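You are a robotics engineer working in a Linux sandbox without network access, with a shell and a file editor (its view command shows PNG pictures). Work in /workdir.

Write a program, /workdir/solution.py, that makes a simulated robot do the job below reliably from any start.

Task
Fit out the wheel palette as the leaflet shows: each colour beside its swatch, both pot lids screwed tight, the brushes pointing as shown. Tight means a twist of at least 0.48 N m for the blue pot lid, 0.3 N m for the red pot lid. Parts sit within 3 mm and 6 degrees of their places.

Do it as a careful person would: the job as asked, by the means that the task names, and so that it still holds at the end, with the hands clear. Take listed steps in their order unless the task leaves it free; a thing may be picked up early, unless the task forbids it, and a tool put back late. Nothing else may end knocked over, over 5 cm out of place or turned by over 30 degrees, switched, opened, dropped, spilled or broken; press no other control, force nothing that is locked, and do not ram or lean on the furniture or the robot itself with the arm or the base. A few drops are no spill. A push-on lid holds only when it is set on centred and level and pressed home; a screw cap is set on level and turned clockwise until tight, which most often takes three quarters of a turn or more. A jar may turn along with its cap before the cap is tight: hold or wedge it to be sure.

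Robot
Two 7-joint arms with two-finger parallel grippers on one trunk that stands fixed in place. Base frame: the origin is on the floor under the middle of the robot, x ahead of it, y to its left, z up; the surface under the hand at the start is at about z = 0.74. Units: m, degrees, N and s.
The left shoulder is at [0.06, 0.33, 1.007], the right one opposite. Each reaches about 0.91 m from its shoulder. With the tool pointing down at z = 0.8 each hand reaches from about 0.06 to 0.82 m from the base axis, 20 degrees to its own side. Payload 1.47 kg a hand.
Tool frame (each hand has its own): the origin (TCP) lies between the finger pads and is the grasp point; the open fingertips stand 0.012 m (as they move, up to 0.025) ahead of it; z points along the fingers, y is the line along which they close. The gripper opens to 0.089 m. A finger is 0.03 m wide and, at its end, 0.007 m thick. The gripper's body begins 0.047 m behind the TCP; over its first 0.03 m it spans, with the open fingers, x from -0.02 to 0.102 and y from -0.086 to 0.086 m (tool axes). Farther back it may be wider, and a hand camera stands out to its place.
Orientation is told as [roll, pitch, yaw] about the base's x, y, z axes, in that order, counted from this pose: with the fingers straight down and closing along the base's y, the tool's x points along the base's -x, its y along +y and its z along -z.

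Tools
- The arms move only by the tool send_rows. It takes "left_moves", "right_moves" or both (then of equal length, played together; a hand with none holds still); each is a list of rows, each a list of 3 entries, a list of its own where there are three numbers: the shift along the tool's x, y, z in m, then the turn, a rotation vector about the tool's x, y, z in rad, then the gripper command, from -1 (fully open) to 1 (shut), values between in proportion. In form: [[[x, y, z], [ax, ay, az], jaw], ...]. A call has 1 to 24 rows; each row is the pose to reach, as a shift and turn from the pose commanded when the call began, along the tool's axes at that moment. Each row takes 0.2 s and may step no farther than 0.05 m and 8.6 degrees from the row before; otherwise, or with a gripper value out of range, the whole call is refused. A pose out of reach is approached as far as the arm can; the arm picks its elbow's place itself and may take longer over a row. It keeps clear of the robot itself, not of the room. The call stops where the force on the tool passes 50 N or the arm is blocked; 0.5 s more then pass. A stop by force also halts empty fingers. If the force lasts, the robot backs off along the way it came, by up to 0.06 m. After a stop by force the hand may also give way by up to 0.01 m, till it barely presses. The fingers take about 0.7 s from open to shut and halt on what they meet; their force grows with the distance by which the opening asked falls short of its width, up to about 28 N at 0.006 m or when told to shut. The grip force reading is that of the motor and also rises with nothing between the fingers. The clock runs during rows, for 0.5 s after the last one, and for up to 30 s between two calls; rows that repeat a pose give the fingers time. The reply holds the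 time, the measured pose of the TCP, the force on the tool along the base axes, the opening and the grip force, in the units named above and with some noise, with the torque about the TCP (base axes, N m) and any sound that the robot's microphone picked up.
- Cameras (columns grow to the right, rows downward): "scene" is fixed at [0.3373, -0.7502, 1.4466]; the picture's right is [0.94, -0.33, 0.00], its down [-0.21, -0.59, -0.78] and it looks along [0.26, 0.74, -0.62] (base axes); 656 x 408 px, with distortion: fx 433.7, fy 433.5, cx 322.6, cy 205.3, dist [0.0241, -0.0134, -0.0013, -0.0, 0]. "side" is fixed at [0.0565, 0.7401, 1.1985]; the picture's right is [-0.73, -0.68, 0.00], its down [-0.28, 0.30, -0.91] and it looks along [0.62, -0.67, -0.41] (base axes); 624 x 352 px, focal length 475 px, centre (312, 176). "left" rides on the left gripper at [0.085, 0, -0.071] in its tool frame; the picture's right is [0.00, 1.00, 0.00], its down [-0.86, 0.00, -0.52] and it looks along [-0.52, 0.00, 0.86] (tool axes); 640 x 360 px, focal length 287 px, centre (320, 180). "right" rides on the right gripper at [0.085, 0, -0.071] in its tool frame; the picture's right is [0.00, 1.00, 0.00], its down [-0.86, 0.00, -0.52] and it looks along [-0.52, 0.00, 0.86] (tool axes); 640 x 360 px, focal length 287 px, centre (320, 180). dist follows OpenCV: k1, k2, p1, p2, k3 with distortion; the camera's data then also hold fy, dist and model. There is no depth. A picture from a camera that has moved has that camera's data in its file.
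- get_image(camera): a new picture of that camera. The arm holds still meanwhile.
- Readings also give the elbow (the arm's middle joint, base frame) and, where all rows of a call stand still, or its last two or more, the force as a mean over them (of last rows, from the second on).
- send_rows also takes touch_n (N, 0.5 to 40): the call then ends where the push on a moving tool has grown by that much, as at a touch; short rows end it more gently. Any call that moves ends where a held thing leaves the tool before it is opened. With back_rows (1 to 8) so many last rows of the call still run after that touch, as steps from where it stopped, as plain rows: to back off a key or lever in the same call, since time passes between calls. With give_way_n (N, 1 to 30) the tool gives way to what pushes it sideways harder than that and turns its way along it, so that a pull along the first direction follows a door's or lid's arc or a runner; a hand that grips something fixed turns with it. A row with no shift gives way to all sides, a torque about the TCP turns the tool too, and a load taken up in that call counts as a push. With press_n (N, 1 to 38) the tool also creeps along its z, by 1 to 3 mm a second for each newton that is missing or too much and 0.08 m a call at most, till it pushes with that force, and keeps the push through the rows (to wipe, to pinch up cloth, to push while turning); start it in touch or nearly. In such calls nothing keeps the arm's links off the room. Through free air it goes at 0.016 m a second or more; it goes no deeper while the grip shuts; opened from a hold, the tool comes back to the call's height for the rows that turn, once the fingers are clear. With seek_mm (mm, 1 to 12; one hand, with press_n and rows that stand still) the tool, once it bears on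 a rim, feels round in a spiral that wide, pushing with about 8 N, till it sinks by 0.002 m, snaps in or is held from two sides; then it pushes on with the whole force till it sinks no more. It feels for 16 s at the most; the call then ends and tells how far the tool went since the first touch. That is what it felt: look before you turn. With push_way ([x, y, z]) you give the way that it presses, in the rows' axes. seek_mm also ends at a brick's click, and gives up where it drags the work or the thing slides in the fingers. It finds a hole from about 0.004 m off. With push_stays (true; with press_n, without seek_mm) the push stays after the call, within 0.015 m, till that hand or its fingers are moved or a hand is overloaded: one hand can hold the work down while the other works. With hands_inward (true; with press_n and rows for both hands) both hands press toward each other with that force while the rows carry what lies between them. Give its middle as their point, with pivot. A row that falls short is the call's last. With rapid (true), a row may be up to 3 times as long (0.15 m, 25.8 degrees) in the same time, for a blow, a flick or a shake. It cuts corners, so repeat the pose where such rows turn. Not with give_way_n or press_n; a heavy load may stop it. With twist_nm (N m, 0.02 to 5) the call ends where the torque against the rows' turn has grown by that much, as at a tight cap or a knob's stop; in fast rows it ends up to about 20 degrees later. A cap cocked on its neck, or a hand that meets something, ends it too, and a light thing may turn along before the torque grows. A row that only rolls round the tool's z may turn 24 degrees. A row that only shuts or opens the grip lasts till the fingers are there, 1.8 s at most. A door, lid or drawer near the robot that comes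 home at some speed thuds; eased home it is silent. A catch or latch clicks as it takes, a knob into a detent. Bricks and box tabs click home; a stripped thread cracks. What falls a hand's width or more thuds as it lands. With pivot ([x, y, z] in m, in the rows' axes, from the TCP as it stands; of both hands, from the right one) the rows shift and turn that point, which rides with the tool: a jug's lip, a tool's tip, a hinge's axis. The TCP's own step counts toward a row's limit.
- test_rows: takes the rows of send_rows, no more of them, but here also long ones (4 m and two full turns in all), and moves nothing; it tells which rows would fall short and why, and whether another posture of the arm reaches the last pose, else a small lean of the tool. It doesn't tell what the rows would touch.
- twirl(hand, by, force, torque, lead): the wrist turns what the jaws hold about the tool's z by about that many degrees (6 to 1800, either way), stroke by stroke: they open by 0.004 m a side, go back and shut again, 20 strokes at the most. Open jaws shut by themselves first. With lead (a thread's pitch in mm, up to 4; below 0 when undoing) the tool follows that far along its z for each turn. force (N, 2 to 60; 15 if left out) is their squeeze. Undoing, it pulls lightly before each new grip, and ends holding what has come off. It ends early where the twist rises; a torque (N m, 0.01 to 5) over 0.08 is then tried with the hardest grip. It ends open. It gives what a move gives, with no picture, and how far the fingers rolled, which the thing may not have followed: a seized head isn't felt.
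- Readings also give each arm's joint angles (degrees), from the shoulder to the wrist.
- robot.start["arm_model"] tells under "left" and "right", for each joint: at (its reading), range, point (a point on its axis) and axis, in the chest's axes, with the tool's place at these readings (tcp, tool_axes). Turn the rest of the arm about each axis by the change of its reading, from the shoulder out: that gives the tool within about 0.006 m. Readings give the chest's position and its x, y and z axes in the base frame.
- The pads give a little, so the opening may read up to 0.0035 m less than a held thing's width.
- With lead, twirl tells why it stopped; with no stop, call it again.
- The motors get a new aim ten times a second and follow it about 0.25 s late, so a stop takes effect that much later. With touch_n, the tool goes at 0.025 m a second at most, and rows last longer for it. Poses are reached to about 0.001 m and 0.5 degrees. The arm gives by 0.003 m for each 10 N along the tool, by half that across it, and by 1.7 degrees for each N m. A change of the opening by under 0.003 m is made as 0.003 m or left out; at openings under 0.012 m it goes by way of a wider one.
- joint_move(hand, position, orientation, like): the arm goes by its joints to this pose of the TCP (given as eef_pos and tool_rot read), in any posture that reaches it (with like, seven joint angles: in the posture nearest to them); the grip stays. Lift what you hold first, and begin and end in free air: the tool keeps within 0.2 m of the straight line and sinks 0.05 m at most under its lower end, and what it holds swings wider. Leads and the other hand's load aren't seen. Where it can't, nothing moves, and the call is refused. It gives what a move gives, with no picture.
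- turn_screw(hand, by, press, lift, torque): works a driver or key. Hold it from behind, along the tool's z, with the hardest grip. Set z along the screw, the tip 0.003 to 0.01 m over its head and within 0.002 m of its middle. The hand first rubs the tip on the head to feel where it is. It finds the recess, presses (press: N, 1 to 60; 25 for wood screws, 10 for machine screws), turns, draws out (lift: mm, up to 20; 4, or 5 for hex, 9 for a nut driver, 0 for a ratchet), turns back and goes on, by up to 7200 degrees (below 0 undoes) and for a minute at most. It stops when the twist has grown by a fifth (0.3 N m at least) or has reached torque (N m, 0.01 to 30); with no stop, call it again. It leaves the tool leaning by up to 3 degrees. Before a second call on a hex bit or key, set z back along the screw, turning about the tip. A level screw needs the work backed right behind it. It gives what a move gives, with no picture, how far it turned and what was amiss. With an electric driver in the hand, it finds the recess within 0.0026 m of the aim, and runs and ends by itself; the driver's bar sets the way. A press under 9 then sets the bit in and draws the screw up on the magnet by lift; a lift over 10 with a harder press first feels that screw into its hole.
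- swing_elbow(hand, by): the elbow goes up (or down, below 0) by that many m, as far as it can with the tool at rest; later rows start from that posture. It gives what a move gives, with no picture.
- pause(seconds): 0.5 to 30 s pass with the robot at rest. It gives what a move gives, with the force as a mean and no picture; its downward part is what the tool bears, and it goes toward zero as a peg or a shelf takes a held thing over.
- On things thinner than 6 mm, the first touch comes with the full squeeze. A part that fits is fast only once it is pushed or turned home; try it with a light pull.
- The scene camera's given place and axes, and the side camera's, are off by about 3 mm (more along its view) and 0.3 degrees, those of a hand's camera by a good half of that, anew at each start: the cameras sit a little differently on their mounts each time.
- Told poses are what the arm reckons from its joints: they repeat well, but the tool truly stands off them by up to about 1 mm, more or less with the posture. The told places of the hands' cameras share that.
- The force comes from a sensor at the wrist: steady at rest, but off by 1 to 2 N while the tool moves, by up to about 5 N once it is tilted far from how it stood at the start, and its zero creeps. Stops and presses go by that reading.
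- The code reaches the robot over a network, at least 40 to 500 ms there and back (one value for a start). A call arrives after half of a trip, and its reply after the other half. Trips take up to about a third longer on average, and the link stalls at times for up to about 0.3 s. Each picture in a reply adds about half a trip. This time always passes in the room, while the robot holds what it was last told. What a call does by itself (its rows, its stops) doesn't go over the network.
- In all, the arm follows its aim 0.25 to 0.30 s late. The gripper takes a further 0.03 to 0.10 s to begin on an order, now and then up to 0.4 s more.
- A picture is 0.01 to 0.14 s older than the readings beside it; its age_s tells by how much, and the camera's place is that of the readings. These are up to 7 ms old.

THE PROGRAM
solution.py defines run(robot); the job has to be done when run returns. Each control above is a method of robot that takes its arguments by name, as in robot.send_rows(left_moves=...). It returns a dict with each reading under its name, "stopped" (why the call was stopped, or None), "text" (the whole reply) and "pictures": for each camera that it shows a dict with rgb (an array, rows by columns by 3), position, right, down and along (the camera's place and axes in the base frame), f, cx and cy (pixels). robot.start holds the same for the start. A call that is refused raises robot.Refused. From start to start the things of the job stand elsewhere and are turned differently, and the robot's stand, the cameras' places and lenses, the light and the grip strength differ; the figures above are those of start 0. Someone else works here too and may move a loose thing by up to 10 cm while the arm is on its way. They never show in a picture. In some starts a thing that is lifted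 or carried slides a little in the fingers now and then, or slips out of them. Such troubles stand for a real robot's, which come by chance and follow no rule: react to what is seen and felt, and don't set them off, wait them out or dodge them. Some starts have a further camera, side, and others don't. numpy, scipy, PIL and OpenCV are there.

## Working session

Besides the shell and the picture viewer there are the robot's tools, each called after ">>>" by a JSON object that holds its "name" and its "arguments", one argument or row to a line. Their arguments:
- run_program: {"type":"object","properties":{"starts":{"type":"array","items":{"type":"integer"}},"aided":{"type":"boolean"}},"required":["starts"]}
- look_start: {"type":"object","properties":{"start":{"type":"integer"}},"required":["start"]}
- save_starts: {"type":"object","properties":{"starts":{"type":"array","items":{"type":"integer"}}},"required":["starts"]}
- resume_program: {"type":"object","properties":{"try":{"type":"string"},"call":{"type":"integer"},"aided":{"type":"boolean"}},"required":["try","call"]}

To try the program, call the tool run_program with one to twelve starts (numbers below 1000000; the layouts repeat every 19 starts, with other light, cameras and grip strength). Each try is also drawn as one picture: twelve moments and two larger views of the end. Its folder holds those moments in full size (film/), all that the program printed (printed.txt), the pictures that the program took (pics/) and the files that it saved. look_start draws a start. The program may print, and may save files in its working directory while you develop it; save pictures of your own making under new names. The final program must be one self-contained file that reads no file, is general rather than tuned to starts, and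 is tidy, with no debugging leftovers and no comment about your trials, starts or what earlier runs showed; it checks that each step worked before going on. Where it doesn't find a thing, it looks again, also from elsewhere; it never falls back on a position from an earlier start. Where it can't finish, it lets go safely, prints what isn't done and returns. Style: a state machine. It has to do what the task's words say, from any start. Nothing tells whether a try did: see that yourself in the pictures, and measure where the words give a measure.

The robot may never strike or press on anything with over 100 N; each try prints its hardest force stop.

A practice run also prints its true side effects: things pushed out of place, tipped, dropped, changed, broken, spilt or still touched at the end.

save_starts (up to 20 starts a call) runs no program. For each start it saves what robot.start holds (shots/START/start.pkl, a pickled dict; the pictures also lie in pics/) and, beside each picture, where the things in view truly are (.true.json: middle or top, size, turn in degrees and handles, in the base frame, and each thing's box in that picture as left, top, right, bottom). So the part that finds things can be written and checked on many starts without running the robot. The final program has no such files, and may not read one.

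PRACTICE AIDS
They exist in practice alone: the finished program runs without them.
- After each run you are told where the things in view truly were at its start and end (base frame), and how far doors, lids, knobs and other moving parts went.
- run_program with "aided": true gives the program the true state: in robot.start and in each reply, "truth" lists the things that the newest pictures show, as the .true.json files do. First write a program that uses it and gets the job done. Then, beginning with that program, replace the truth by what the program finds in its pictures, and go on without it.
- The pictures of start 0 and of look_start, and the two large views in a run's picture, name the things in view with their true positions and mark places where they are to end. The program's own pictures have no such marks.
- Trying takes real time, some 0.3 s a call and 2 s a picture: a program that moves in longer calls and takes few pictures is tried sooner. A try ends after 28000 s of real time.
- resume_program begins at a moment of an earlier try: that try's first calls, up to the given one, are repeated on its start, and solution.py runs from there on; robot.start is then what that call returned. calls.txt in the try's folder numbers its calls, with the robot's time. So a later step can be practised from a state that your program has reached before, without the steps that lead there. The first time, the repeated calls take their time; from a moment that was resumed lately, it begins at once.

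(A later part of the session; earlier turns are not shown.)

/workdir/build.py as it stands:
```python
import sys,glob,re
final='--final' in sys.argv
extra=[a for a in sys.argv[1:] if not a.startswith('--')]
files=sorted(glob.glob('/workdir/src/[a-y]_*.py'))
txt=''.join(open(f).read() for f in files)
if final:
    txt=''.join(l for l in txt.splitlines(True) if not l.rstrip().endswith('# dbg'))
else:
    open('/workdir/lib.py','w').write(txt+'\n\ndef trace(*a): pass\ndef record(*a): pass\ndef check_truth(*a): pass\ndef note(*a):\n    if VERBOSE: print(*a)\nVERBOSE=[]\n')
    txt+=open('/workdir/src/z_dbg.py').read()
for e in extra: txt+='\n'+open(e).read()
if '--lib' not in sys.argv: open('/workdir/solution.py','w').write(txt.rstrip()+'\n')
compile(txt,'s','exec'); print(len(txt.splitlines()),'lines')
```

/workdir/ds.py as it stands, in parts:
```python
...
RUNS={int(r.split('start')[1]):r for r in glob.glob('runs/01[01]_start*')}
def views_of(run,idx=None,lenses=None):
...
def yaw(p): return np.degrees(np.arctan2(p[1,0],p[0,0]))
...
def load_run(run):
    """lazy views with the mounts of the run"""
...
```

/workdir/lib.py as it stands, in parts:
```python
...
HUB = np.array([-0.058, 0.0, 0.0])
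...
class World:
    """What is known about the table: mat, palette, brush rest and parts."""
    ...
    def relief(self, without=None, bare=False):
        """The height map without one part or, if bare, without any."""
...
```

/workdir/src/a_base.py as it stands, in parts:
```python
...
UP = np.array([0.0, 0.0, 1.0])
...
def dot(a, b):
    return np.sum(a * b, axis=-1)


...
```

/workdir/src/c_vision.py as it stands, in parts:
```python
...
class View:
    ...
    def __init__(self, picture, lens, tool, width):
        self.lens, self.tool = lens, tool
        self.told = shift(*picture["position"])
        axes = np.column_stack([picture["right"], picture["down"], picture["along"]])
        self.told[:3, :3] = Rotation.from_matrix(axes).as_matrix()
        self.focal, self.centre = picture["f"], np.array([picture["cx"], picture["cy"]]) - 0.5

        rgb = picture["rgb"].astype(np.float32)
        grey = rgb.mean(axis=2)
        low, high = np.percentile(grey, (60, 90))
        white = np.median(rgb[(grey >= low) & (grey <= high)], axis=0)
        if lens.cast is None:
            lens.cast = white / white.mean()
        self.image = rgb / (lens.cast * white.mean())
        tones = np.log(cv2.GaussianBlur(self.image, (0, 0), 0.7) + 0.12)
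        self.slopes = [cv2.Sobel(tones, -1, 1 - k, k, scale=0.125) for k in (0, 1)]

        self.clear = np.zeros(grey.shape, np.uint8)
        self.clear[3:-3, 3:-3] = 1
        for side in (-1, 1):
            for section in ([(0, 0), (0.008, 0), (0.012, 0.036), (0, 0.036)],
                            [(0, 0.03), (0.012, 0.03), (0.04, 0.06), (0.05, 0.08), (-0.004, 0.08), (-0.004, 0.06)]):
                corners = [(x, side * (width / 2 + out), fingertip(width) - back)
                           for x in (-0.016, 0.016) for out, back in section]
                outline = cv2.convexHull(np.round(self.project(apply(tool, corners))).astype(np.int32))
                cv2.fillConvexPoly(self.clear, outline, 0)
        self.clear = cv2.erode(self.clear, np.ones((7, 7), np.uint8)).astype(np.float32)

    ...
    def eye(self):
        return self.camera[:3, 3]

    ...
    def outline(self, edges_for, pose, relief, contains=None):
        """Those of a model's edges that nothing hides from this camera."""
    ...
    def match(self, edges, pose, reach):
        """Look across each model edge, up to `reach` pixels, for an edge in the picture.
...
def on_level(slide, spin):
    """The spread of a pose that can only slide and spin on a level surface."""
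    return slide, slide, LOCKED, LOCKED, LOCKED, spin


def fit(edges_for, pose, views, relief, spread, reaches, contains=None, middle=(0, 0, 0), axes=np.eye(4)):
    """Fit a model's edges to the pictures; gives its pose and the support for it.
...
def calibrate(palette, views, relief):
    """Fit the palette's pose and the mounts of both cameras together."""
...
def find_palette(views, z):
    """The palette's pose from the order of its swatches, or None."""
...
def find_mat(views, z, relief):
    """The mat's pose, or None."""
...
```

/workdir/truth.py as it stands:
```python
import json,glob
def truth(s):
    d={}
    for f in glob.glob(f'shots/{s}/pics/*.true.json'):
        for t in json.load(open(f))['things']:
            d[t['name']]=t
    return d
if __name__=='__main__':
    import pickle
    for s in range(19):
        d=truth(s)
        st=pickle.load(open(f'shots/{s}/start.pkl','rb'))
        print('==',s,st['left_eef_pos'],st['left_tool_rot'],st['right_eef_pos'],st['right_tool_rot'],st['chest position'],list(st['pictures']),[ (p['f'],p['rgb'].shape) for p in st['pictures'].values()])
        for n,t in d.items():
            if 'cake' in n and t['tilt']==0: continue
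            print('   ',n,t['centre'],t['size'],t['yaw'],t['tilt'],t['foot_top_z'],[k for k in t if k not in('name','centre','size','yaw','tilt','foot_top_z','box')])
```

```bash
cd /workdir && export OMP_NUM_THREADS=1 OPENBLAS_NUM_THREADS=1 && python3 - <<'EOF'
def sub(f,a,b,n=1):
    s=open(f).read(); assert a in s,(f,a); open(f,'w').write(s.replace(a,b) if n==0 else s.replace(a,b,n))
sub('src/c_vision.py','''        tones = np.log(cv2.GaussianBlur(self.image, (0, 0), 0.7) + 0.12)
        self.slopes = [cv2.Sobel(tones, -1, 1 - k, k, scale=0.125) for k in (0, 1)]
''','''        light = cv2.GaussianBlur(self.image ** 2.2, (0, 0), 0.7)
        level = 1.6 * cv2.blur(cv2.dilate(light, np.ones((9, 9), np.uint8)), (3, 3)) + 0.05
        self.slopes = [cv2.Sobel(light, -1, 1 - k, k, scale=0.125) / level for k in (0, 1)]
''')
EOF
python3 build.py --lib; cat > t9.py <<'EOF'
from ds import *
import sys,lib
def recal(run):
    get,ctx,L=load_run(run)
    S=[get(k) for k,c in ctx.items() if c.startswith(('FIND_PALETTE','SURVEY')) and k<17]
    for l in L.values(): l.mount=np.eye(4)
    W=World(); W.palette=find_palette(S[:1],0.762)
    W.palette,q=calibrate(W.palette,S,W.relief()); W.mat=find_mat(S,0.748,W.relief())
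    return get,ctx,L,W,S
def pal_dims(W,S):
    # residuals by edge group
    G={}
    for v in S:
        rel=W.relief()
        pose,_=fit(palette_edges,W.palette,[v],rel,on_level(0.001,0.1),(3,2,1.5))
        e=v.outline(palette_edges,pose,rel)
        if len(e)<100: continue
        P,g,o,d=v.match(e,pose,2)
        left=np.cross(UP,e[:,3:6]); gl=dot(g,left@pose[:3,:3].T)
        r=np.hypot(*(e[:,:2]-HUB[:2]).T)
        grp=np.where(r>0.07,np.where(e[:,2]>0.004,'sock top','sock foot'),np.where(abs(r-0.038)<2e-4,'inner',np.where(abs(r-0.0625)<2e-4,'outer','side')))
        m=o/gl*e[:,6]  # toward the bright side
        for k in set(grp): G.setdefault(k,[]).extend(m[(grp==k)&(d>0.6)&(abs(gl)>600)])
    return {str(k):round(float(np.median(x))*1e3,2) for k,x in sorted(G.items())}
if __name__=='__main__':
  for run in ('runs/012_start0','runs/012_start3'):
    get,ctx,L,W,S=recal(run); print(run,pal_dims(W,S))
  for s,run in sorted(RUNS.items()):
    V=views_of(run,[4,12,0,1,2,3,5,6,7,8,9,10,11,13,14,15]); W=World(); T=truth(s)
    W.palette=find_palette(V[:2],0.762); W.palette,q=calibrate(W.palette,V,W.relief()); W.mat=find_mat(V,W.table+0.008,W.relief())
    pickle.dump((W.palette,W.mat,[v.lens for v in V[:2]]),open(f'v/cal{s}.pkl','wb'))
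    print(s,round(q,2),((W.palette[:2,3]-T['wheel palette']['centre'][:2])*1e3).round(1),round(yaw(W.palette),2),[(v.lens.mount[:3,3]*1e3).round(1) for v in V[:2]],pal_dims(W,V))
EOF
python3 t9.py; python3 t3.py | cut -c1-700
```

```text
1537 lines
runs/012_start0 {'inner': 0.11, 'outer': 0.09, 'side': 0.1, 'sock foot': -0.13, 'sock top': -0.08}
runs/012_start3 {'inner': 0.06, 'outer': 0.2, 'side': 0.08, 'sock foot': -0.06, 'sock top': -0.07}
0 0.85 [ 0.5 -0.5] -89.96 [array([-0.5, -2.1, -3.4]), array([1.4, 0.2, 0.3])] {'inner': 0.09, 'outer': 0.08, 'side': 0.08, 'sock foot': 0.05, 'sock top': -0.01}
2 0.76 [0.4 0.5] -89.52 [array([ 0.2, -1.2,  5.1]), array([ 1.3, -0. ,  2.8])] {'inner': 0.12, 'outer': 0.11, 'side': 0.13, 'sock foot': -0.12, 'sock top': -0.13}
8 0.88 [0.4 0.1] 86.1 [array([ 0.2, -0.2, -4.4]), array([-1.2, -1.2, -0.2])] {'inner': 0.06, 'outer': 0.16, 'side': 0.12, 'sock foot': 0.02, 'sock top': -0.11}
11 0.9 [ 0.1 -0.1] -89.96 [array([ 1. , -0.7, -4.9]), array([ 0.3, -1.9,  0.8])] {'inner': 0.12, 'outer': 0.09, 'side': 0.08, 'sock foot': -0.1, 'sock top': -0.01}
12 0.85 [-0.1 -0.9] -90.04 [array([-1. ,  0.5,  1.2]), array([ 0.1, -1.4,  2.1])] {'inner': 0.08, 'outer': 0.06, 'side': 0.09, 'sock foot': -0.18, 'sock top': -0.03}
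13 0.88 [-0.6 -0.2] -89.97 [array([-0.7,  1.2, -1.9]), array([ 1.1, -0.2,  0.4])] {'inner': 0.11, 'outer': 0.08, 'side': 0.1, 'sock foot': -0.19, 'sock top': -0.01}
16 0.81 [-0.  -0.2] -175.43 [array([ 0.5, -0.6,  3.1]), array([-0.4, -0.3, -0.5])] {'inner': 0.06, 'outer': 0.15, 'side': 0.11, 'sock foot': -0.1, 'sock top': -0.02}
17 0.87 [ 0.2 -0.3] -90.04 [array([-0.2, -0.7,  0.5]), array([ 1.8,  1.2, -3.7])] {'inner': 0.11, 'outer': 0.09, 'side': 0.12, 'sock foot': -0.05, 'sock top': -0.06}
20 0.84 [ 0.2 -0.1] -89.99 [array([ 1.1, -1.3, -2.4]), array([-1.4,  0.1, -2.8])] {'inner': 0.08, 'outer': 0.12, 'side': 0.1, 'sock foot': 0.02, 'sock top': -0.04}
23 0.83 [0.6 0.1] -90.02 [array([-0.5, -0.4,  1.2]), array([-1.2, -1.6,  1.2])] {'inner': 0.08, 'outer': 0.14, 'side': 0.1, 'sock foot': -0.26, 'sock top': -0.09}
28 0.8 [ 0.4 -0.4] -89.97 [array([ 0.5,  1.3, -0.3]), array([0.4, 0.7, 1.6])] {'inner': 0.09, 'outer': 0.13, 'side': 0.12, 'sock foot': -0.1, 'sock top': -0.05}
44 0.88 [0.2 0.4] -90.24 [array([ 0. , -1.2, -6. ]), array([ 1.6, -2. , -1.6])] {'inner': 0.07, 'outer': 0.12, 'side': 0.08, 'sock foot': -0.04, 'sock top': -0.13}
0 10.1s red pot:0.60[0.7287,-0.291,0.7705]y0.1 red lid:0.77[0.6021,-0.2088,0.7543] red brush:0.56[0.5055,-0.2954,0.7714][0. 1. 0.] blue:0.71/1.2 blue lid:0.77[0.6139,-0.2941,0.7543] tape:0.73/0.5 mixi:0.60/1.1 black brush:0.61[0.5497,-0.2951,0.7712][-0.  1.  0.] red :0.72/0.9 blue:0.74/1.0 oran:0.78/1.0/t29v28 yell:0.79/1.0 gree:0.81/0.8 teal:0.78/1.1 purp:0.75/1.3/t23v24 brow:0.65/0.9 pink:0.74/0.9 beig:0.66/0.8 blac:0.75/0.8 grey:0.71/1.0
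2 11.7s red pot:0.62[0.7276,-0.4855,0.7708]y0.7 red lid:0.76[0.6415,-0.4085,0.7545] red brush:0.63[0.5051,-0.4918,0.773][-0.01  1.    0.01] !!blue:0.70/2.0 blue lid:0.80[0.6527,-0.5199,0.7545] tape:0.81/1.0/t21v22 mixi:0.52/1.8 black brush:0.60[0.5494,-0.4918,0.7723][-0.01  1.    0.  ] red :0.82/1.2 blue:0.83/0.9 oran:0.69/1.6/t28v27 yell:0.82/1.2 gree:0.69/1.0 teal:0.81/1.1 purp:0.76/1.6 brow:0.82/1.2 pink:0.78/0.6 beig:0.73/1.4 blac:0.72/0.7 grey:0.71/1.2
8 10.5s red pot:0.68[0.7286,-0.34,0.7705]y0.0 red lid:0.82[0.6229,-0.2606,0.7542] red brush:0.56[0.5056,-0.3449,0.7713][0. 1. 0.] blue:0.75/0.7 blue lid:0.77[0.6431,-0.3396,0.7542] tape:0.78/0.9/t13v13 mixi:0.72/0.7 black brush:0.61[0.5498,-0.345,0.7711][-0.  1.  0.] red :0.71/0.9/t25v23 blue:0.83/0.4/t22v21 oran:0.80/0.5 yell:0.80/0.4 gree:0.76/0.4/t25v25 teal:0.75/0.4 purp:0.77/0.6 brow:0.77/0.7 pink:0.73/0.7/t29v30 beig:0.76/0.3 blac:0.77/0.7 grey:0.72/0.4
11 9.4s red pot:0.76[0.7783,-0.2902,0.7706]y0.2 red lid:0.77[0.6928,-0.2125,0.7543] red brush:0.62[0.5557,-0.2951,0.771][-0.    1.    0.01] blue:0.79/0.8 blue lid:0.77[0.6929,-0.2897,0.7543] tape:0.79/0.1 mixi:0.71/0.6 black brush:0.65[0.5997,-0.2951,0.7709][-0.  1. -0.] red :0.83/0.4 blue:0.81/0.1 oran:0.77/0.1 yell:0.81/0.2 gree:0.80/0.7/t25v24 teal:0.77/0.2 purp:0.81/0.3 brow:0.79/0.3 pink:0.79/0.5 beig:0.72/1.7/t20v20 blac:0.74/0.3 grey:0.66/0.2
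12 10.6s red pot:0.59[0.778,-0.4406,0.7706]y0.1 red lid:0.74[0.6753,-0.3584,0.7544] red brush:0.57[0.5552,-0.4449,0.7722][-0.    1.    0.01] blue:0.68/1.6 blue lid:0.77[0.6735,-0.4353,0.7544] tape:0.69/0.8 mixi:0.63/1.0/t15v15 black brush:0.60[0.599,-0.444,0.7722][0. 1. 0.] red :0.69/1.7/t29v27 blue:0.80/1.0 oran:0.75/1.1 yell:0.82/0.9/t25v25 gree:0.80/0.9 teal:0.79/1.0 purp:0.79/0.9 brow:0.76/0.8 pink:0.75/1.1/t22v22 beig:0.63/1.2 blac:0.72/1.1 grey:0.64/1.0
13 9.8s red pot:0.67[0.7118,-0.3858,0.7704]y73.2 red lid:0.75[0.6422,-0.3128,0.7542] red brush:0.59[0.5048,-0.3946,0.7719][0. 1. 0.] blue:0.63/0.8 blue lid:0.78[0.6421,-0.3902,0.7542] tape:0.78/0.8/t17v18 mixi:0.64/0.5 black brush:0.59[0.5489,-0.3951,0.7711][0. 1. 0.] red :0.81/1.0/t26v24 blue:0.83/0.7 oran:0.82/0.9 yell:0.81/0.9 gree:0.79/1.3 teal:0.78/0.7 purp:0.75/0.5 brow:0.73/0.6 pink:0.71/1.1 beig:0.69/0.7 blac:0.71/0.7 grey:0.60/0.6
16 10.6s red pot:0.68[0.7275,-0.3913,0.7706]y89.7 red lid:0.72[0.6423,-0.3132,0.7544] red brush:0.62[0.5045,-0.3949,0.7718][0.   1.   0.01] blue:0.73/1.3 blue lid:0.81[0.612,-0.4238,0.7544] tape:0.72/1.8 mixi:0.71/0.6 black brush:0.63[0.5487,-0.3952,0.7709][0. 1. 0.] red :0.80/0.9 blue:0.82/0.6 oran:0.82/0.8 yell:0.80/0.4 gree:0.70/0.8 teal:0.78/0.6 purp:0.73/1.1 brow:0.77/0.6 pink:0.71/0.6/t22v23 beig:0.76/0.6 blac:0.72/0.8 grey:0.64/1.4/t27v26
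17 10.3s red pot:0.75[0.778,-0.3405,0.7704]y0.1 red lid:0.77[0.6565,-0.2593,0.7541] red brush:0.57[0.5551,-0.3451,0.771][-0.    1.    0.01] blue:0.71/0.6 blue lid:0.78[0.6666,-0.3451,0.7541] tape:0.83/1.2 mixi:0.79/0.8/t20v20 black brush:0.62[0.5992,-0.3453,0.7709][-0.  1.  0.] red :0.79/0.4 blue:0.79/0.6 oran:0.82/0.9/t22v23 yell:0.79/0.5 gree:0.78/0.6 teal:0.74/0.4 purp:0.76/0.4 brow:0.71/0.7 pink:0.74/0.5/t25v25 beig:0.69/0.4 blac:0.75/0.7 grey:0.70/0.3
20 10.7s red pot:0.62[0.7281,-0.3398,0.7705]y0.1 red lid:0.73[0.6425,-0.2621,0.7542] red brush:0.59[0.5053,-0.3448,0.7714][0. 1. 0.] blue:0.62/0.5 blue lid:0.73[0.6424,-0.3393,0.7542] tape:0.77/1.1/t12v13 mixi:0.74/0.5 black brush:0.61[0.5494,-0.3446,0.771][0. 1. 0.] red :0.80/0.6 blue:0.78/0.5 oran:0.69/1.4/t29v27 yell:0.81/0.4 gree:0.75/0.6 teal:0.72/0.9 purp:0.71/1.0 brow:0.81/0.7 pink:0.76/0.6/t22v24 beig:0.70/0.7 blac:0.69/1.1/t28v29 grey:0.58/0.3
23 10.8s red pot:0.62[0.7286,-0.4906,0.7707]y0.0 red lid:0.73[0.6429,-0.4125,0.7544] red brush:0.64[0.5054,-0.4948,0.7719][0.   1.   0.01] blue:0.68/1.2 blue lid:0.81[0.6141,-0.4808,0.7544] tape:0.76/0.7 mixi:0.64/1.1 black brush:0.63[0.5498,-0.4948,0.7714][0. 1. 0.] red :0.81/1.0/t25v24 blue:0.78/1.0 oran:0.82/0.9 yell:0.85/1.1 gree:0.79/1.0 teal:0.76/1.0 purp:0.77/1.5 brow:0.81/1.2 pink:0.73/1.0 beig:0.79/1.1 blac:0.77/1.0 grey:0.72/1.3/t30v30
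28 10.5s red pot:0.64[0.7308,-0.3957,0.7704]y0.3 red lid:0.74[0.6561,-0.3126,0.7542] red brush:0.57[0.5077,-0.3998,0.7716][-0.  1.  0.] blue:0.71/0.6 blue lid:0.79[0.6451,-0.3949,0.7542] tape:0.75/0.5 mixi:0.68/0.6 black brush:0.63[0.5518,-0.3998,0.7712][-0.  1.  0.] red :0.72/1.4/t29v26 blue:0.78/0.8 oran:0.79/1.2/t25v25 yell:0.67/1.1/t28v27 gree:0.78/0.9 teal:0.78/1.0 purp:0.70/0.8 brow:0.76/1.1 pink:0.77/0.5 beig:0.72/0.7 blac:0.67/0.9 grey:0.72/0.8
44 10.4s red pot:0.61[0.7297,-0.2822,0.7705]y89.8 red lid:0.72[0.6447,-0.2037,0.7543] red brush:0.51[0.5068,-0.2841,0.7713][0. 1. 0.] blue:0.71/0.5 blue lid:0.72[0.625,-0.3242,0.7543] tape:0.76/0.6/t13v14 mixi:0.65/0.3 black brush:0.55[0.551,-0.2843,0.7709][0.01 1.   0.  ] red :0.76/1.0 blue:0.78/1.0 oran:0.76/1.0 yell:0.78/0.7 gree:0.78/0.5 teal:0.73/0.7 purp:0.70/0.8 brow:0.80/1.2 pink:0.75/0.8 beig:0.76/1.3 blac:0.76/0.4 grey:0.68/0.9
```

```bash
cd /workdir && ls && wc -l src/*.py
```

```text
build.py
col.py
ds.py
f2.py
fitpal.py
geo.py
kin.py
lib.py
lib0.py
mont.py
old
ov.py
pics
q0.json
q1.json
runs
shots
solution.py
src
start0
t1.py
t2.py
t3.py
t4.py
t5.py
t6.py
t7.py
t8.py
t9.py
tr.sh
truth.py
v
   86 src/a_base.py
  263 src/b_kit.py
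  473 src/c_vision.py
  148 src/d_arm.py
  165 src/e_plan.py
  363 src/f_job.py
   39 src/z_dbg.py
 1537 total
```

```bash
cd /workdir && cat src/a_base.py src/b_kit.py
```

```text
"""Fit out the wheel palette: colour cakes, mixing cup, pots, lids, tape roll and brushes.

The hand cameras find the palette and the parts by fitting their outlines. One part after
the other is then grasped, carried, seated by touch and checked in a picture.
Lengths are in metres and angles in degrees; a pose is a 4 x 4 matrix in the base frame.
"""
import enum
from dataclasses import dataclass, field

import cv2
import numpy as np
from scipy.spatial.transform import Rotation

# ---------------------------------------------------------------------------- geometry

UP = np.array([0.0, 0.0, 1.0])
TOOL_DOWN = np.diag([-1.0, 1.0, -1.0, 1.0])


def unit(vectors):
    return vectors / (np.linalg.norm(vectors, axis=-1, keepdims=True) + 1e-12)


def dot(a, b):
    return np.sum(a * b, axis=-1)


def angle_between(a, b):
    return np.degrees(np.arccos(np.clip(dot(unit(a), unit(b)), -1, 1)))


def heading(angle):
    """Level unit vectors at these angles from the x axis."""
    angle = np.radians(angle)
    return np.stack([np.cos(angle), np.sin(angle), np.zeros_like(angle)], axis=-1)


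def bearing(vector):
    return np.degrees(np.arctan2(vector[1], vector[0]))


def shift(x=0.0, y=0.0, z=0.0):
    pose = np.eye(4)
    pose[:3, 3] = x, y, z
    return pose


def turn(vector):
    """The pose that is turned by this rotation vector."""
    pose = np.eye(4)
    pose[:3, :3] = Rotation.from_rotvec(np.radians(vector)).as_matrix()
    return pose


def rotation_of(pose):
    """The rotation vector of a pose."""
    return np.degrees(Rotation.from_matrix(pose[:3, :3]).as_rotvec())


def difference(start, end):
    """Shift and rotation vector from one pose to another, along the axes of the first."""
    step = np.linalg.inv(start) @ end
    return step[:3, 3], rotation_of(step)


def apply(pose, points):
    return np.asarray(points) @ pose[:3, :3].T + pose[:3, 3]


def about(point, motion):
    """A motion that is made about this point instead of the origin."""
    return shift(*point) @ motion @ shift(*-np.asarray(point))


def swing(start, end):
    """The shortest turn that takes one direction into another."""
    return turn(unit(np.cross(start, end)) * angle_between(start, end))


def raised(pose, height):
    return shift(z=height) @ pose


def grid(*axes):
    return np.stack(np.meshgrid(*axes, indexing="ij"), axis=-1).reshape(-1, len(axes))

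# ---------------------------------------------------------------------------- the kit

TABLE_TOP, MAT_THICKNESS, PLATE_THICKNESS = 0.74, 0.008, 0.014
MAT_HALF, PLATE_HALF = (0.16, 0.395), (0.165, 0.109)

# Colours as a camera sees them, with the table as white.
COLOURS = {
    "pink": (1.22, 0.67, 0.95), "red": (1.06, 0.27, 0.265), "orange": (1.22, 0.64, 0.22),
    "yellow": (1.32, 1.13, 0.19), "black": (0.23, 0.22, 0.24), "grey": (0.82, 0.84, 0.89),
    "brown": (0.535, 0.315, 0.24), "beige": (1.075, 0.905, 0.6), "green": (0.28, 0.77, 0.3),
    "teal": (0.21, 0.95, 1.0), "blue": (0.245, 0.39, 1.04), "purple": (0.63, 0.33, 0.86),
}
POT_COLOURS = {"red": (0.95, 0.23, 0.23), "blue": (0.22, 0.42, 0.95)}

# The palette's frame lies on its plate: x runs toward the clips, y toward the blue socket.
HUB = np.array([-0.058, 0.0, 0.0])
WHEEL = {name: 30.0 * k for k, name in enumerate(COLOURS)}
WELLS = {name: HUB + 0.083 * heading(angle) for name, angle in WHEEL.items()}
SOCKETS = {"red": (0.078, -0.072, 0.0), "blue": (0.078, 0.072, 0.0)}
SOCKET_HALF, SOCKET_HEIGHT = 0.02725, 0.008
PEG = (0.078, 0.0, 0.0)
CLIP_ROWS, CLIP_PLACES = {"red": 0.126, "black": 0.152}, (0.02, -0.06)

TIGHT = {"red": 0.3, "blue": 0.48}
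THREAD_PITCH, LID_LOOSE = 0.003, 0.041


def circle(radius, z=0.0, count=36):
    return radius * heading(np.arange(count) * 360 / count) + z * UP


def rectangle(half_x, half_y, z=0.0):
    return np.array([(half_x, half_y, z), (-half_x, half_y, z), (-half_x, -half_y, z), (half_x, -half_y, z)])


def line_edge(start, end, bright=0, spacing=0.002):
    """An edge: rows of point, tangent and its brighter side (1 left, -1 right, 0 unknown)."""
    start, end = np.asarray(start, float), np.asarray(end, float)
    count = max(2, round(np.linalg.norm(end - start) / spacing))
    points = start + np.outer((np.arange(count) + 0.5) / count, end - start)
    return np.column_stack([points, np.tile(unit(end - start), (count, 1)), np.full(count, bright)])


def arc_edge(radius, z, bright=0, first=0.0, last=360.0, centre=0.0):
    count = max(3, round(np.radians(last - first) * radius / 0.0022))
    angles = first + (last - first) * (np.arange(count) + 0.5) / count
    points = centre + radius * heading(angles) + z * UP
    return np.column_stack([points, heading(angles + 90), np.full(count, bright)])


def box_edges(half, low, high, eye, centre=0.0, bright=0, spacing=0.002):
    """The silhouette of a flat box: the foot of walls that face the eye, the top of the others."""
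    corners = rectangle(*half) + centre
    edges = []
    for start, end in zip(corners, np.roll(corners, -1, axis=0)):
        z = low if dot(np.cross(end - start, UP), eye - start) > 0 else high
        edges.append(line_edge(start + z * UP, end + z * UP, bright, spacing))
    return np.vstack(edges)


def mat_edges(eye):
    return box_edges(MAT_HALF, -MAT_THICKNESS, 0.0, eye, spacing=0.008)


def palette_edges(eye):
    edges = [box_edges((SOCKET_HALF,) * 2, 0.0, SOCKET_HEIGHT, eye, centre, -1) for centre in SOCKETS.values()]
    for angle in WHEEL.values():
        for side, radius in ((1, 0.038), (-1, 0.0625)):
            border = heading(angle + 12.9 * side)
            edges.append(arc_edge(radius, 0.0, side, angle - 11, angle + 11, HUB))
            edges.append(line_edge(HUB + 0.04 * border, HUB + 0.061 * border, side, 0.003))
    return np.vstack(edges)


@dataclass(eq=False)
class Shape:
    """A body of revolution about its z axis, possibly on a square foot."""
    profile: list             # (z, radius) from bottom to top
    rims: list                # (z, radius, bright) circles that show as edges
    skin: np.ndarray          # points at which its colour shows
    grips: tuple              # where the fingertips may reach: heights, or depths past a lying axis
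    grip_width: float
    foot: tuple = None        # half width and height of the square foot
    lying: bool = False       # it rests and is fitted with its axis level

    def __post_init__(self):
        self.z, self.r = np.transpose(self.profile)
        self.radius = self.r.max()
        self.middle = UP * (self.z[0] + self.z[-1]) / 2
        self.solids = [np.vstack([circle(r, z, 20) for z, r in np.linspace(low, high, 2 + 8 * self.lying)])
                       for low, high in zip(self.profile, self.profile[1:])]
        if self.foot:
            half, height = self.foot
            self.solids.append(np.vstack([rectangle(half, half), rectangle(half, half, height)]))
        self.hull = np.vstack(self.solids)

    def edges(self, eye):
        """The edges that an eye at this place may see."""
        edges = [arc_edge(r, z, bright) for z, r, bright in self.rims]
        distance = np.hypot(*eye[:2])
        for (z0, r0), (z1, r1) in zip(self.profile, self.profile[1:]):
            if z1 - z0 > 0.004 and distance > r0:
                spread = np.degrees(np.arccos(r0 / distance))
                for side in heading(bearing(eye) + np.array([spread, -spread])):
                    edges.append(line_edge(r0 * side + z0 * UP, r1 * side + z1 * UP))
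        if self.foot:
            edges.append(box_edges((self.foot[0],) * 2, 0.0, self.foot[1], eye))
        return np.vstack(edges)

    def contains(self, points):
        x, y, z = np.moveaxis(points, -1, 0)
        inside = np.hypot(x, y) < np.interp(z, self.z, self.r, 0, 0) - 0.0002
        if self.foot:
            inside |= (np.maximum(abs(x), abs(y)) < self.foot[0] - 0.0002) & (z < self.foot[1])
        return inside & (z < self.z[-1] - 0.0002)


CAKE = Shape([(0, 0.015), (0.016, 0.015)], [(0, 0.015, 0), (0.016, 0.015, 0)],
             circle(0.008, 0.014, 16), (0.008, 0.0095, 0.011), 0.03)
CUP = Shape([(0, 0.027), (0.022, 0.027)], [(0, 0.027, 0), (0.0212, 0.027, 1), (0.0215, 0.0243, -1)],
            circle(0.014, 0.003, 16), (0.009, 0.012, 0.015), 0.054)
TAPE = Shape([(0, 0.0205), (0.018, 0.0205)], [(0, 0.0205, 0), (0.018, 0.0205, 0), (0.018, 0.012, 0)],
             circle(0.0162, 0.018, 16), (0.007, 0.0095, 0.012), 0.041)
POT = Shape([(0, 0.021), (0.034, 0.021), (0.0341, 0.0195), (0.045, 0.0195)],
            [(0.045, 0.0195, 0), (0.045, 0.0165, 0)],
            circle(0.014, 0.02, 16), (0.018, 0.023), 0.042, foot=(0.024, 0.004))
LID = Shape([(0, 0.0233), (0.0125, 0.0233)], [(0, 0.0233, 0), (0.0125, 0.0233, 0)],
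            circle(0.012, 0.012, 16), (0.0028, 0.0045, 0.0065), 0.047)
BRUSH = Shape([(-0.09, 0.003), (-0.075, 0.005), (0.035, 0.005), (0.045, 0.0036), (0.0685, 0.0034), (0.09, 0.001)],
              [(-0.09, 0.003, 0), (0.045, 0.0036, 0), (0.0685, 0.0034, 0)],
              np.outer(np.linspace(-0.07, 0.03, 16), UP), (0.007, 0.0035), 0.01, lying=True)
BRUSH_GRIP = -0.012


@dataclass(eq=False)
class Part:
    name: str
    step: int                 # its step on the leaflet
    shape: Shape
    colour: tuple
    place: np.ndarray         # its pose on the palette
    depth: float              # how far it sinks from the rim of its seat to that pose
    torque: float = 0.0       # the twist that makes a lid tight
    pose: np.ndarray = None   # where it was last seen, or None
    views: list = field(default_factory=list)   # pictures since it last moved
    seated: bool = False
    turned: float = 0.0       # how far a lid has been screwed on
    twist: float = 0.0        # and the twist that it has taken
    attempts: int = 0

    @property
    def middle(self):
        return apply(self.pose, self.shape.middle)

    @property
    def done(self):
        return self.seated and self.twist >= self.torque


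def kit():
    """All parts with their steps, as the leaflet shows them."""
    steps = {2: "pink red orange yellow", 3: "green teal blue purple", 4: "black grey brown beige"}
    parts = [Part(f"{name} cake", step, CAKE, COLOURS[name], shift(*WELLS[name]), 0.0055)
             for step, names in steps.items() for name in names.split()]
    parts.append(Part("mixing cup", 5, CUP, (0.85, 0.89, 0.93), shift(*HUB), 0.0045))
    for name, colour in POT_COLOURS.items():
        socket = shift(*SOCKETS[name])
        parts.append(Part(f"{name} pot", 6, POT, colour, socket, SOCKET_HEIGHT))
        parts.append(Part(f"{name} lid", 7, LID, colour, raised(socket, LID_LOOSE), 0.004, TIGHT[name]))
    parts.append(Part("tape roll", 8, TAPE, (1.135, 1.03, 0.74), shift(*PEG), 0.02))
    for name, row in CLIP_ROWS.items():
        place = shift(row, 0.0, 0.016) @ turn((-90, 0, 0))
        parts.append(Part(f"{name} brush", 9, BRUSH, COLOURS[name], place, 0.008))
    return parts


class Relief:
    """A height map, drawn from (height, outline) prisms."""
    ORIGIN, SIZE, CELL = np.array([0.1, -0.9]), (1000, 1700), 0.001

    def __init__(self, floor, prisms):
        self.cells = np.full(self.SIZE, floor, np.float32)
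        for height, outline in sorted(prisms, key=lambda prism: prism[0]):
            corners = np.round((outline[:, :2] - self.ORIGIN)[:, ::-1] / self.CELL * 16).astype(np.int32)
            cv2.fillConvexPoly(self.cells, cv2.convexHull(corners), float(height), shift=4)

    def height(self, points, margin=0.0):
        """The greatest height within the margin of each point."""
        index = np.round((points[..., :2] - self.ORIGIN) / self.CELL).astype(int)
        index = np.clip(index, 0, np.subtract(self.SIZE, 1))
        cells, span = self.cells, round(margin / self.CELL)
        if span and index.size:
            flat = index.reshape(-1, 2)
            low, high = np.maximum(flat.min(axis=0) - span, 0), flat.max(axis=0) + span + 1
            kernel = cv2.getStructuringElement(cv2.MORPH_ELLIPSE, (2 * span + 1,) * 2)
            cells, index = cv2.dilate(cells[low[0]:high[0], low[1]:high[1]], kernel), index - low
        return cells[index[..., 0], index[..., 1]]


class World:
    """What is known about the table: mat, palette, brush rest and parts."""

    def __init__(self):
        self.palette = self.mat = None
        self.rests = {}           # for each brush, its pose on the rest
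        self.parts = kit()

    @property
    def table(self):
        if self.palette is None:
            return TABLE_TOP
        return self.palette[2, 3] - PLATE_THICKNESS - MAT_THICKNESS

    def goal(self, part, palette=None):
        sunk = min(part.depth, THREAD_PITCH * part.turned / 360)
        return raised((self.palette if palette is None else palette) @ part.place, -sunk)

    def put(self, part, pose, views=()):
        """Note where a part is, and whether that is its place."""
        part.pose, part.views, part.seated = pose, list(views), False
        if pose is None:
            return
        goal = self.goal(part)
        offset = part.middle - apply(goal, part.shape.middle)
        part.seated = max(np.hypot(*offset[:2]), abs(offset[2])) < 0.0025 and angle_between(pose[:3, 2], goal[:3, 2]) < 6
        if not part.seated:
            part.turned = part.twist = 0.0
        off_plate = np.any(abs(apply(np.linalg.inv(self.palette), part.middle)[:2]) > PLATE_HALF)
        if part.shape.lying and off_plate and part.middle[2] > self.table + 0.025:
            self.rests[part] = shift(*pose[:3, 3]) @ turn(UP * (bearing(pose[:3, 2]) - 90))

    def relief(self, without=None, bare=False):
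        """The height map without one part or, if bare, without any."""
        prisms = []

        def add(pose, outline):
            points = apply(pose, outline)
            prisms.append((points[:, 2].max(), points))

        if self.mat is not None:
            add(self.mat, rectangle(*MAT_HALF))
            for back in np.arange(0.0, 0.16, 0.01):     # the leaflet leans back behind the mat
                add(self.mat @ shift(MAT_HALF[0] + 0.028 + back), rectangle(0.01, 0.22, 0.02 + 1.9 * back))
        if self.palette is not None:
            add(self.palette, rectangle(*PLATE_HALF))
            add(self.palette, HUB + circle(0.0303, 0.005))
            add(self.palette, PEG + circle(0.0112, 0.02))
            for centre in WELLS.values():
                add(self.palette, centre + circle(0.0184, 0.006))
            for centre in SOCKETS.values():
                add(self.palette, centre + rectangle(SOCKET_HALF, SOCKET_HALF, SOCKET_HEIGHT))
            for centre in grid(list(CLIP_ROWS.values()), CLIP_PLACES, [0.0]):
                add(self.palette, centre + rectangle(0.0086, 0.004, 0.02))
        for rest in self.rests.values():
            add(rest, rectangle(0.024, 0.06, -0.018) + (0, -0.02, 0))
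            for along in CLIP_PLACES:
                add(rest, rectangle(0.012, 0.005, 0.004) + (0, along, 0))
        for part in [] if bare else self.parts:
            if part is not without and part.pose is not None:
                for solid in part.shape.solids:
                    add(part.pose, solid)
        return Relief(self.table, prisms)
```

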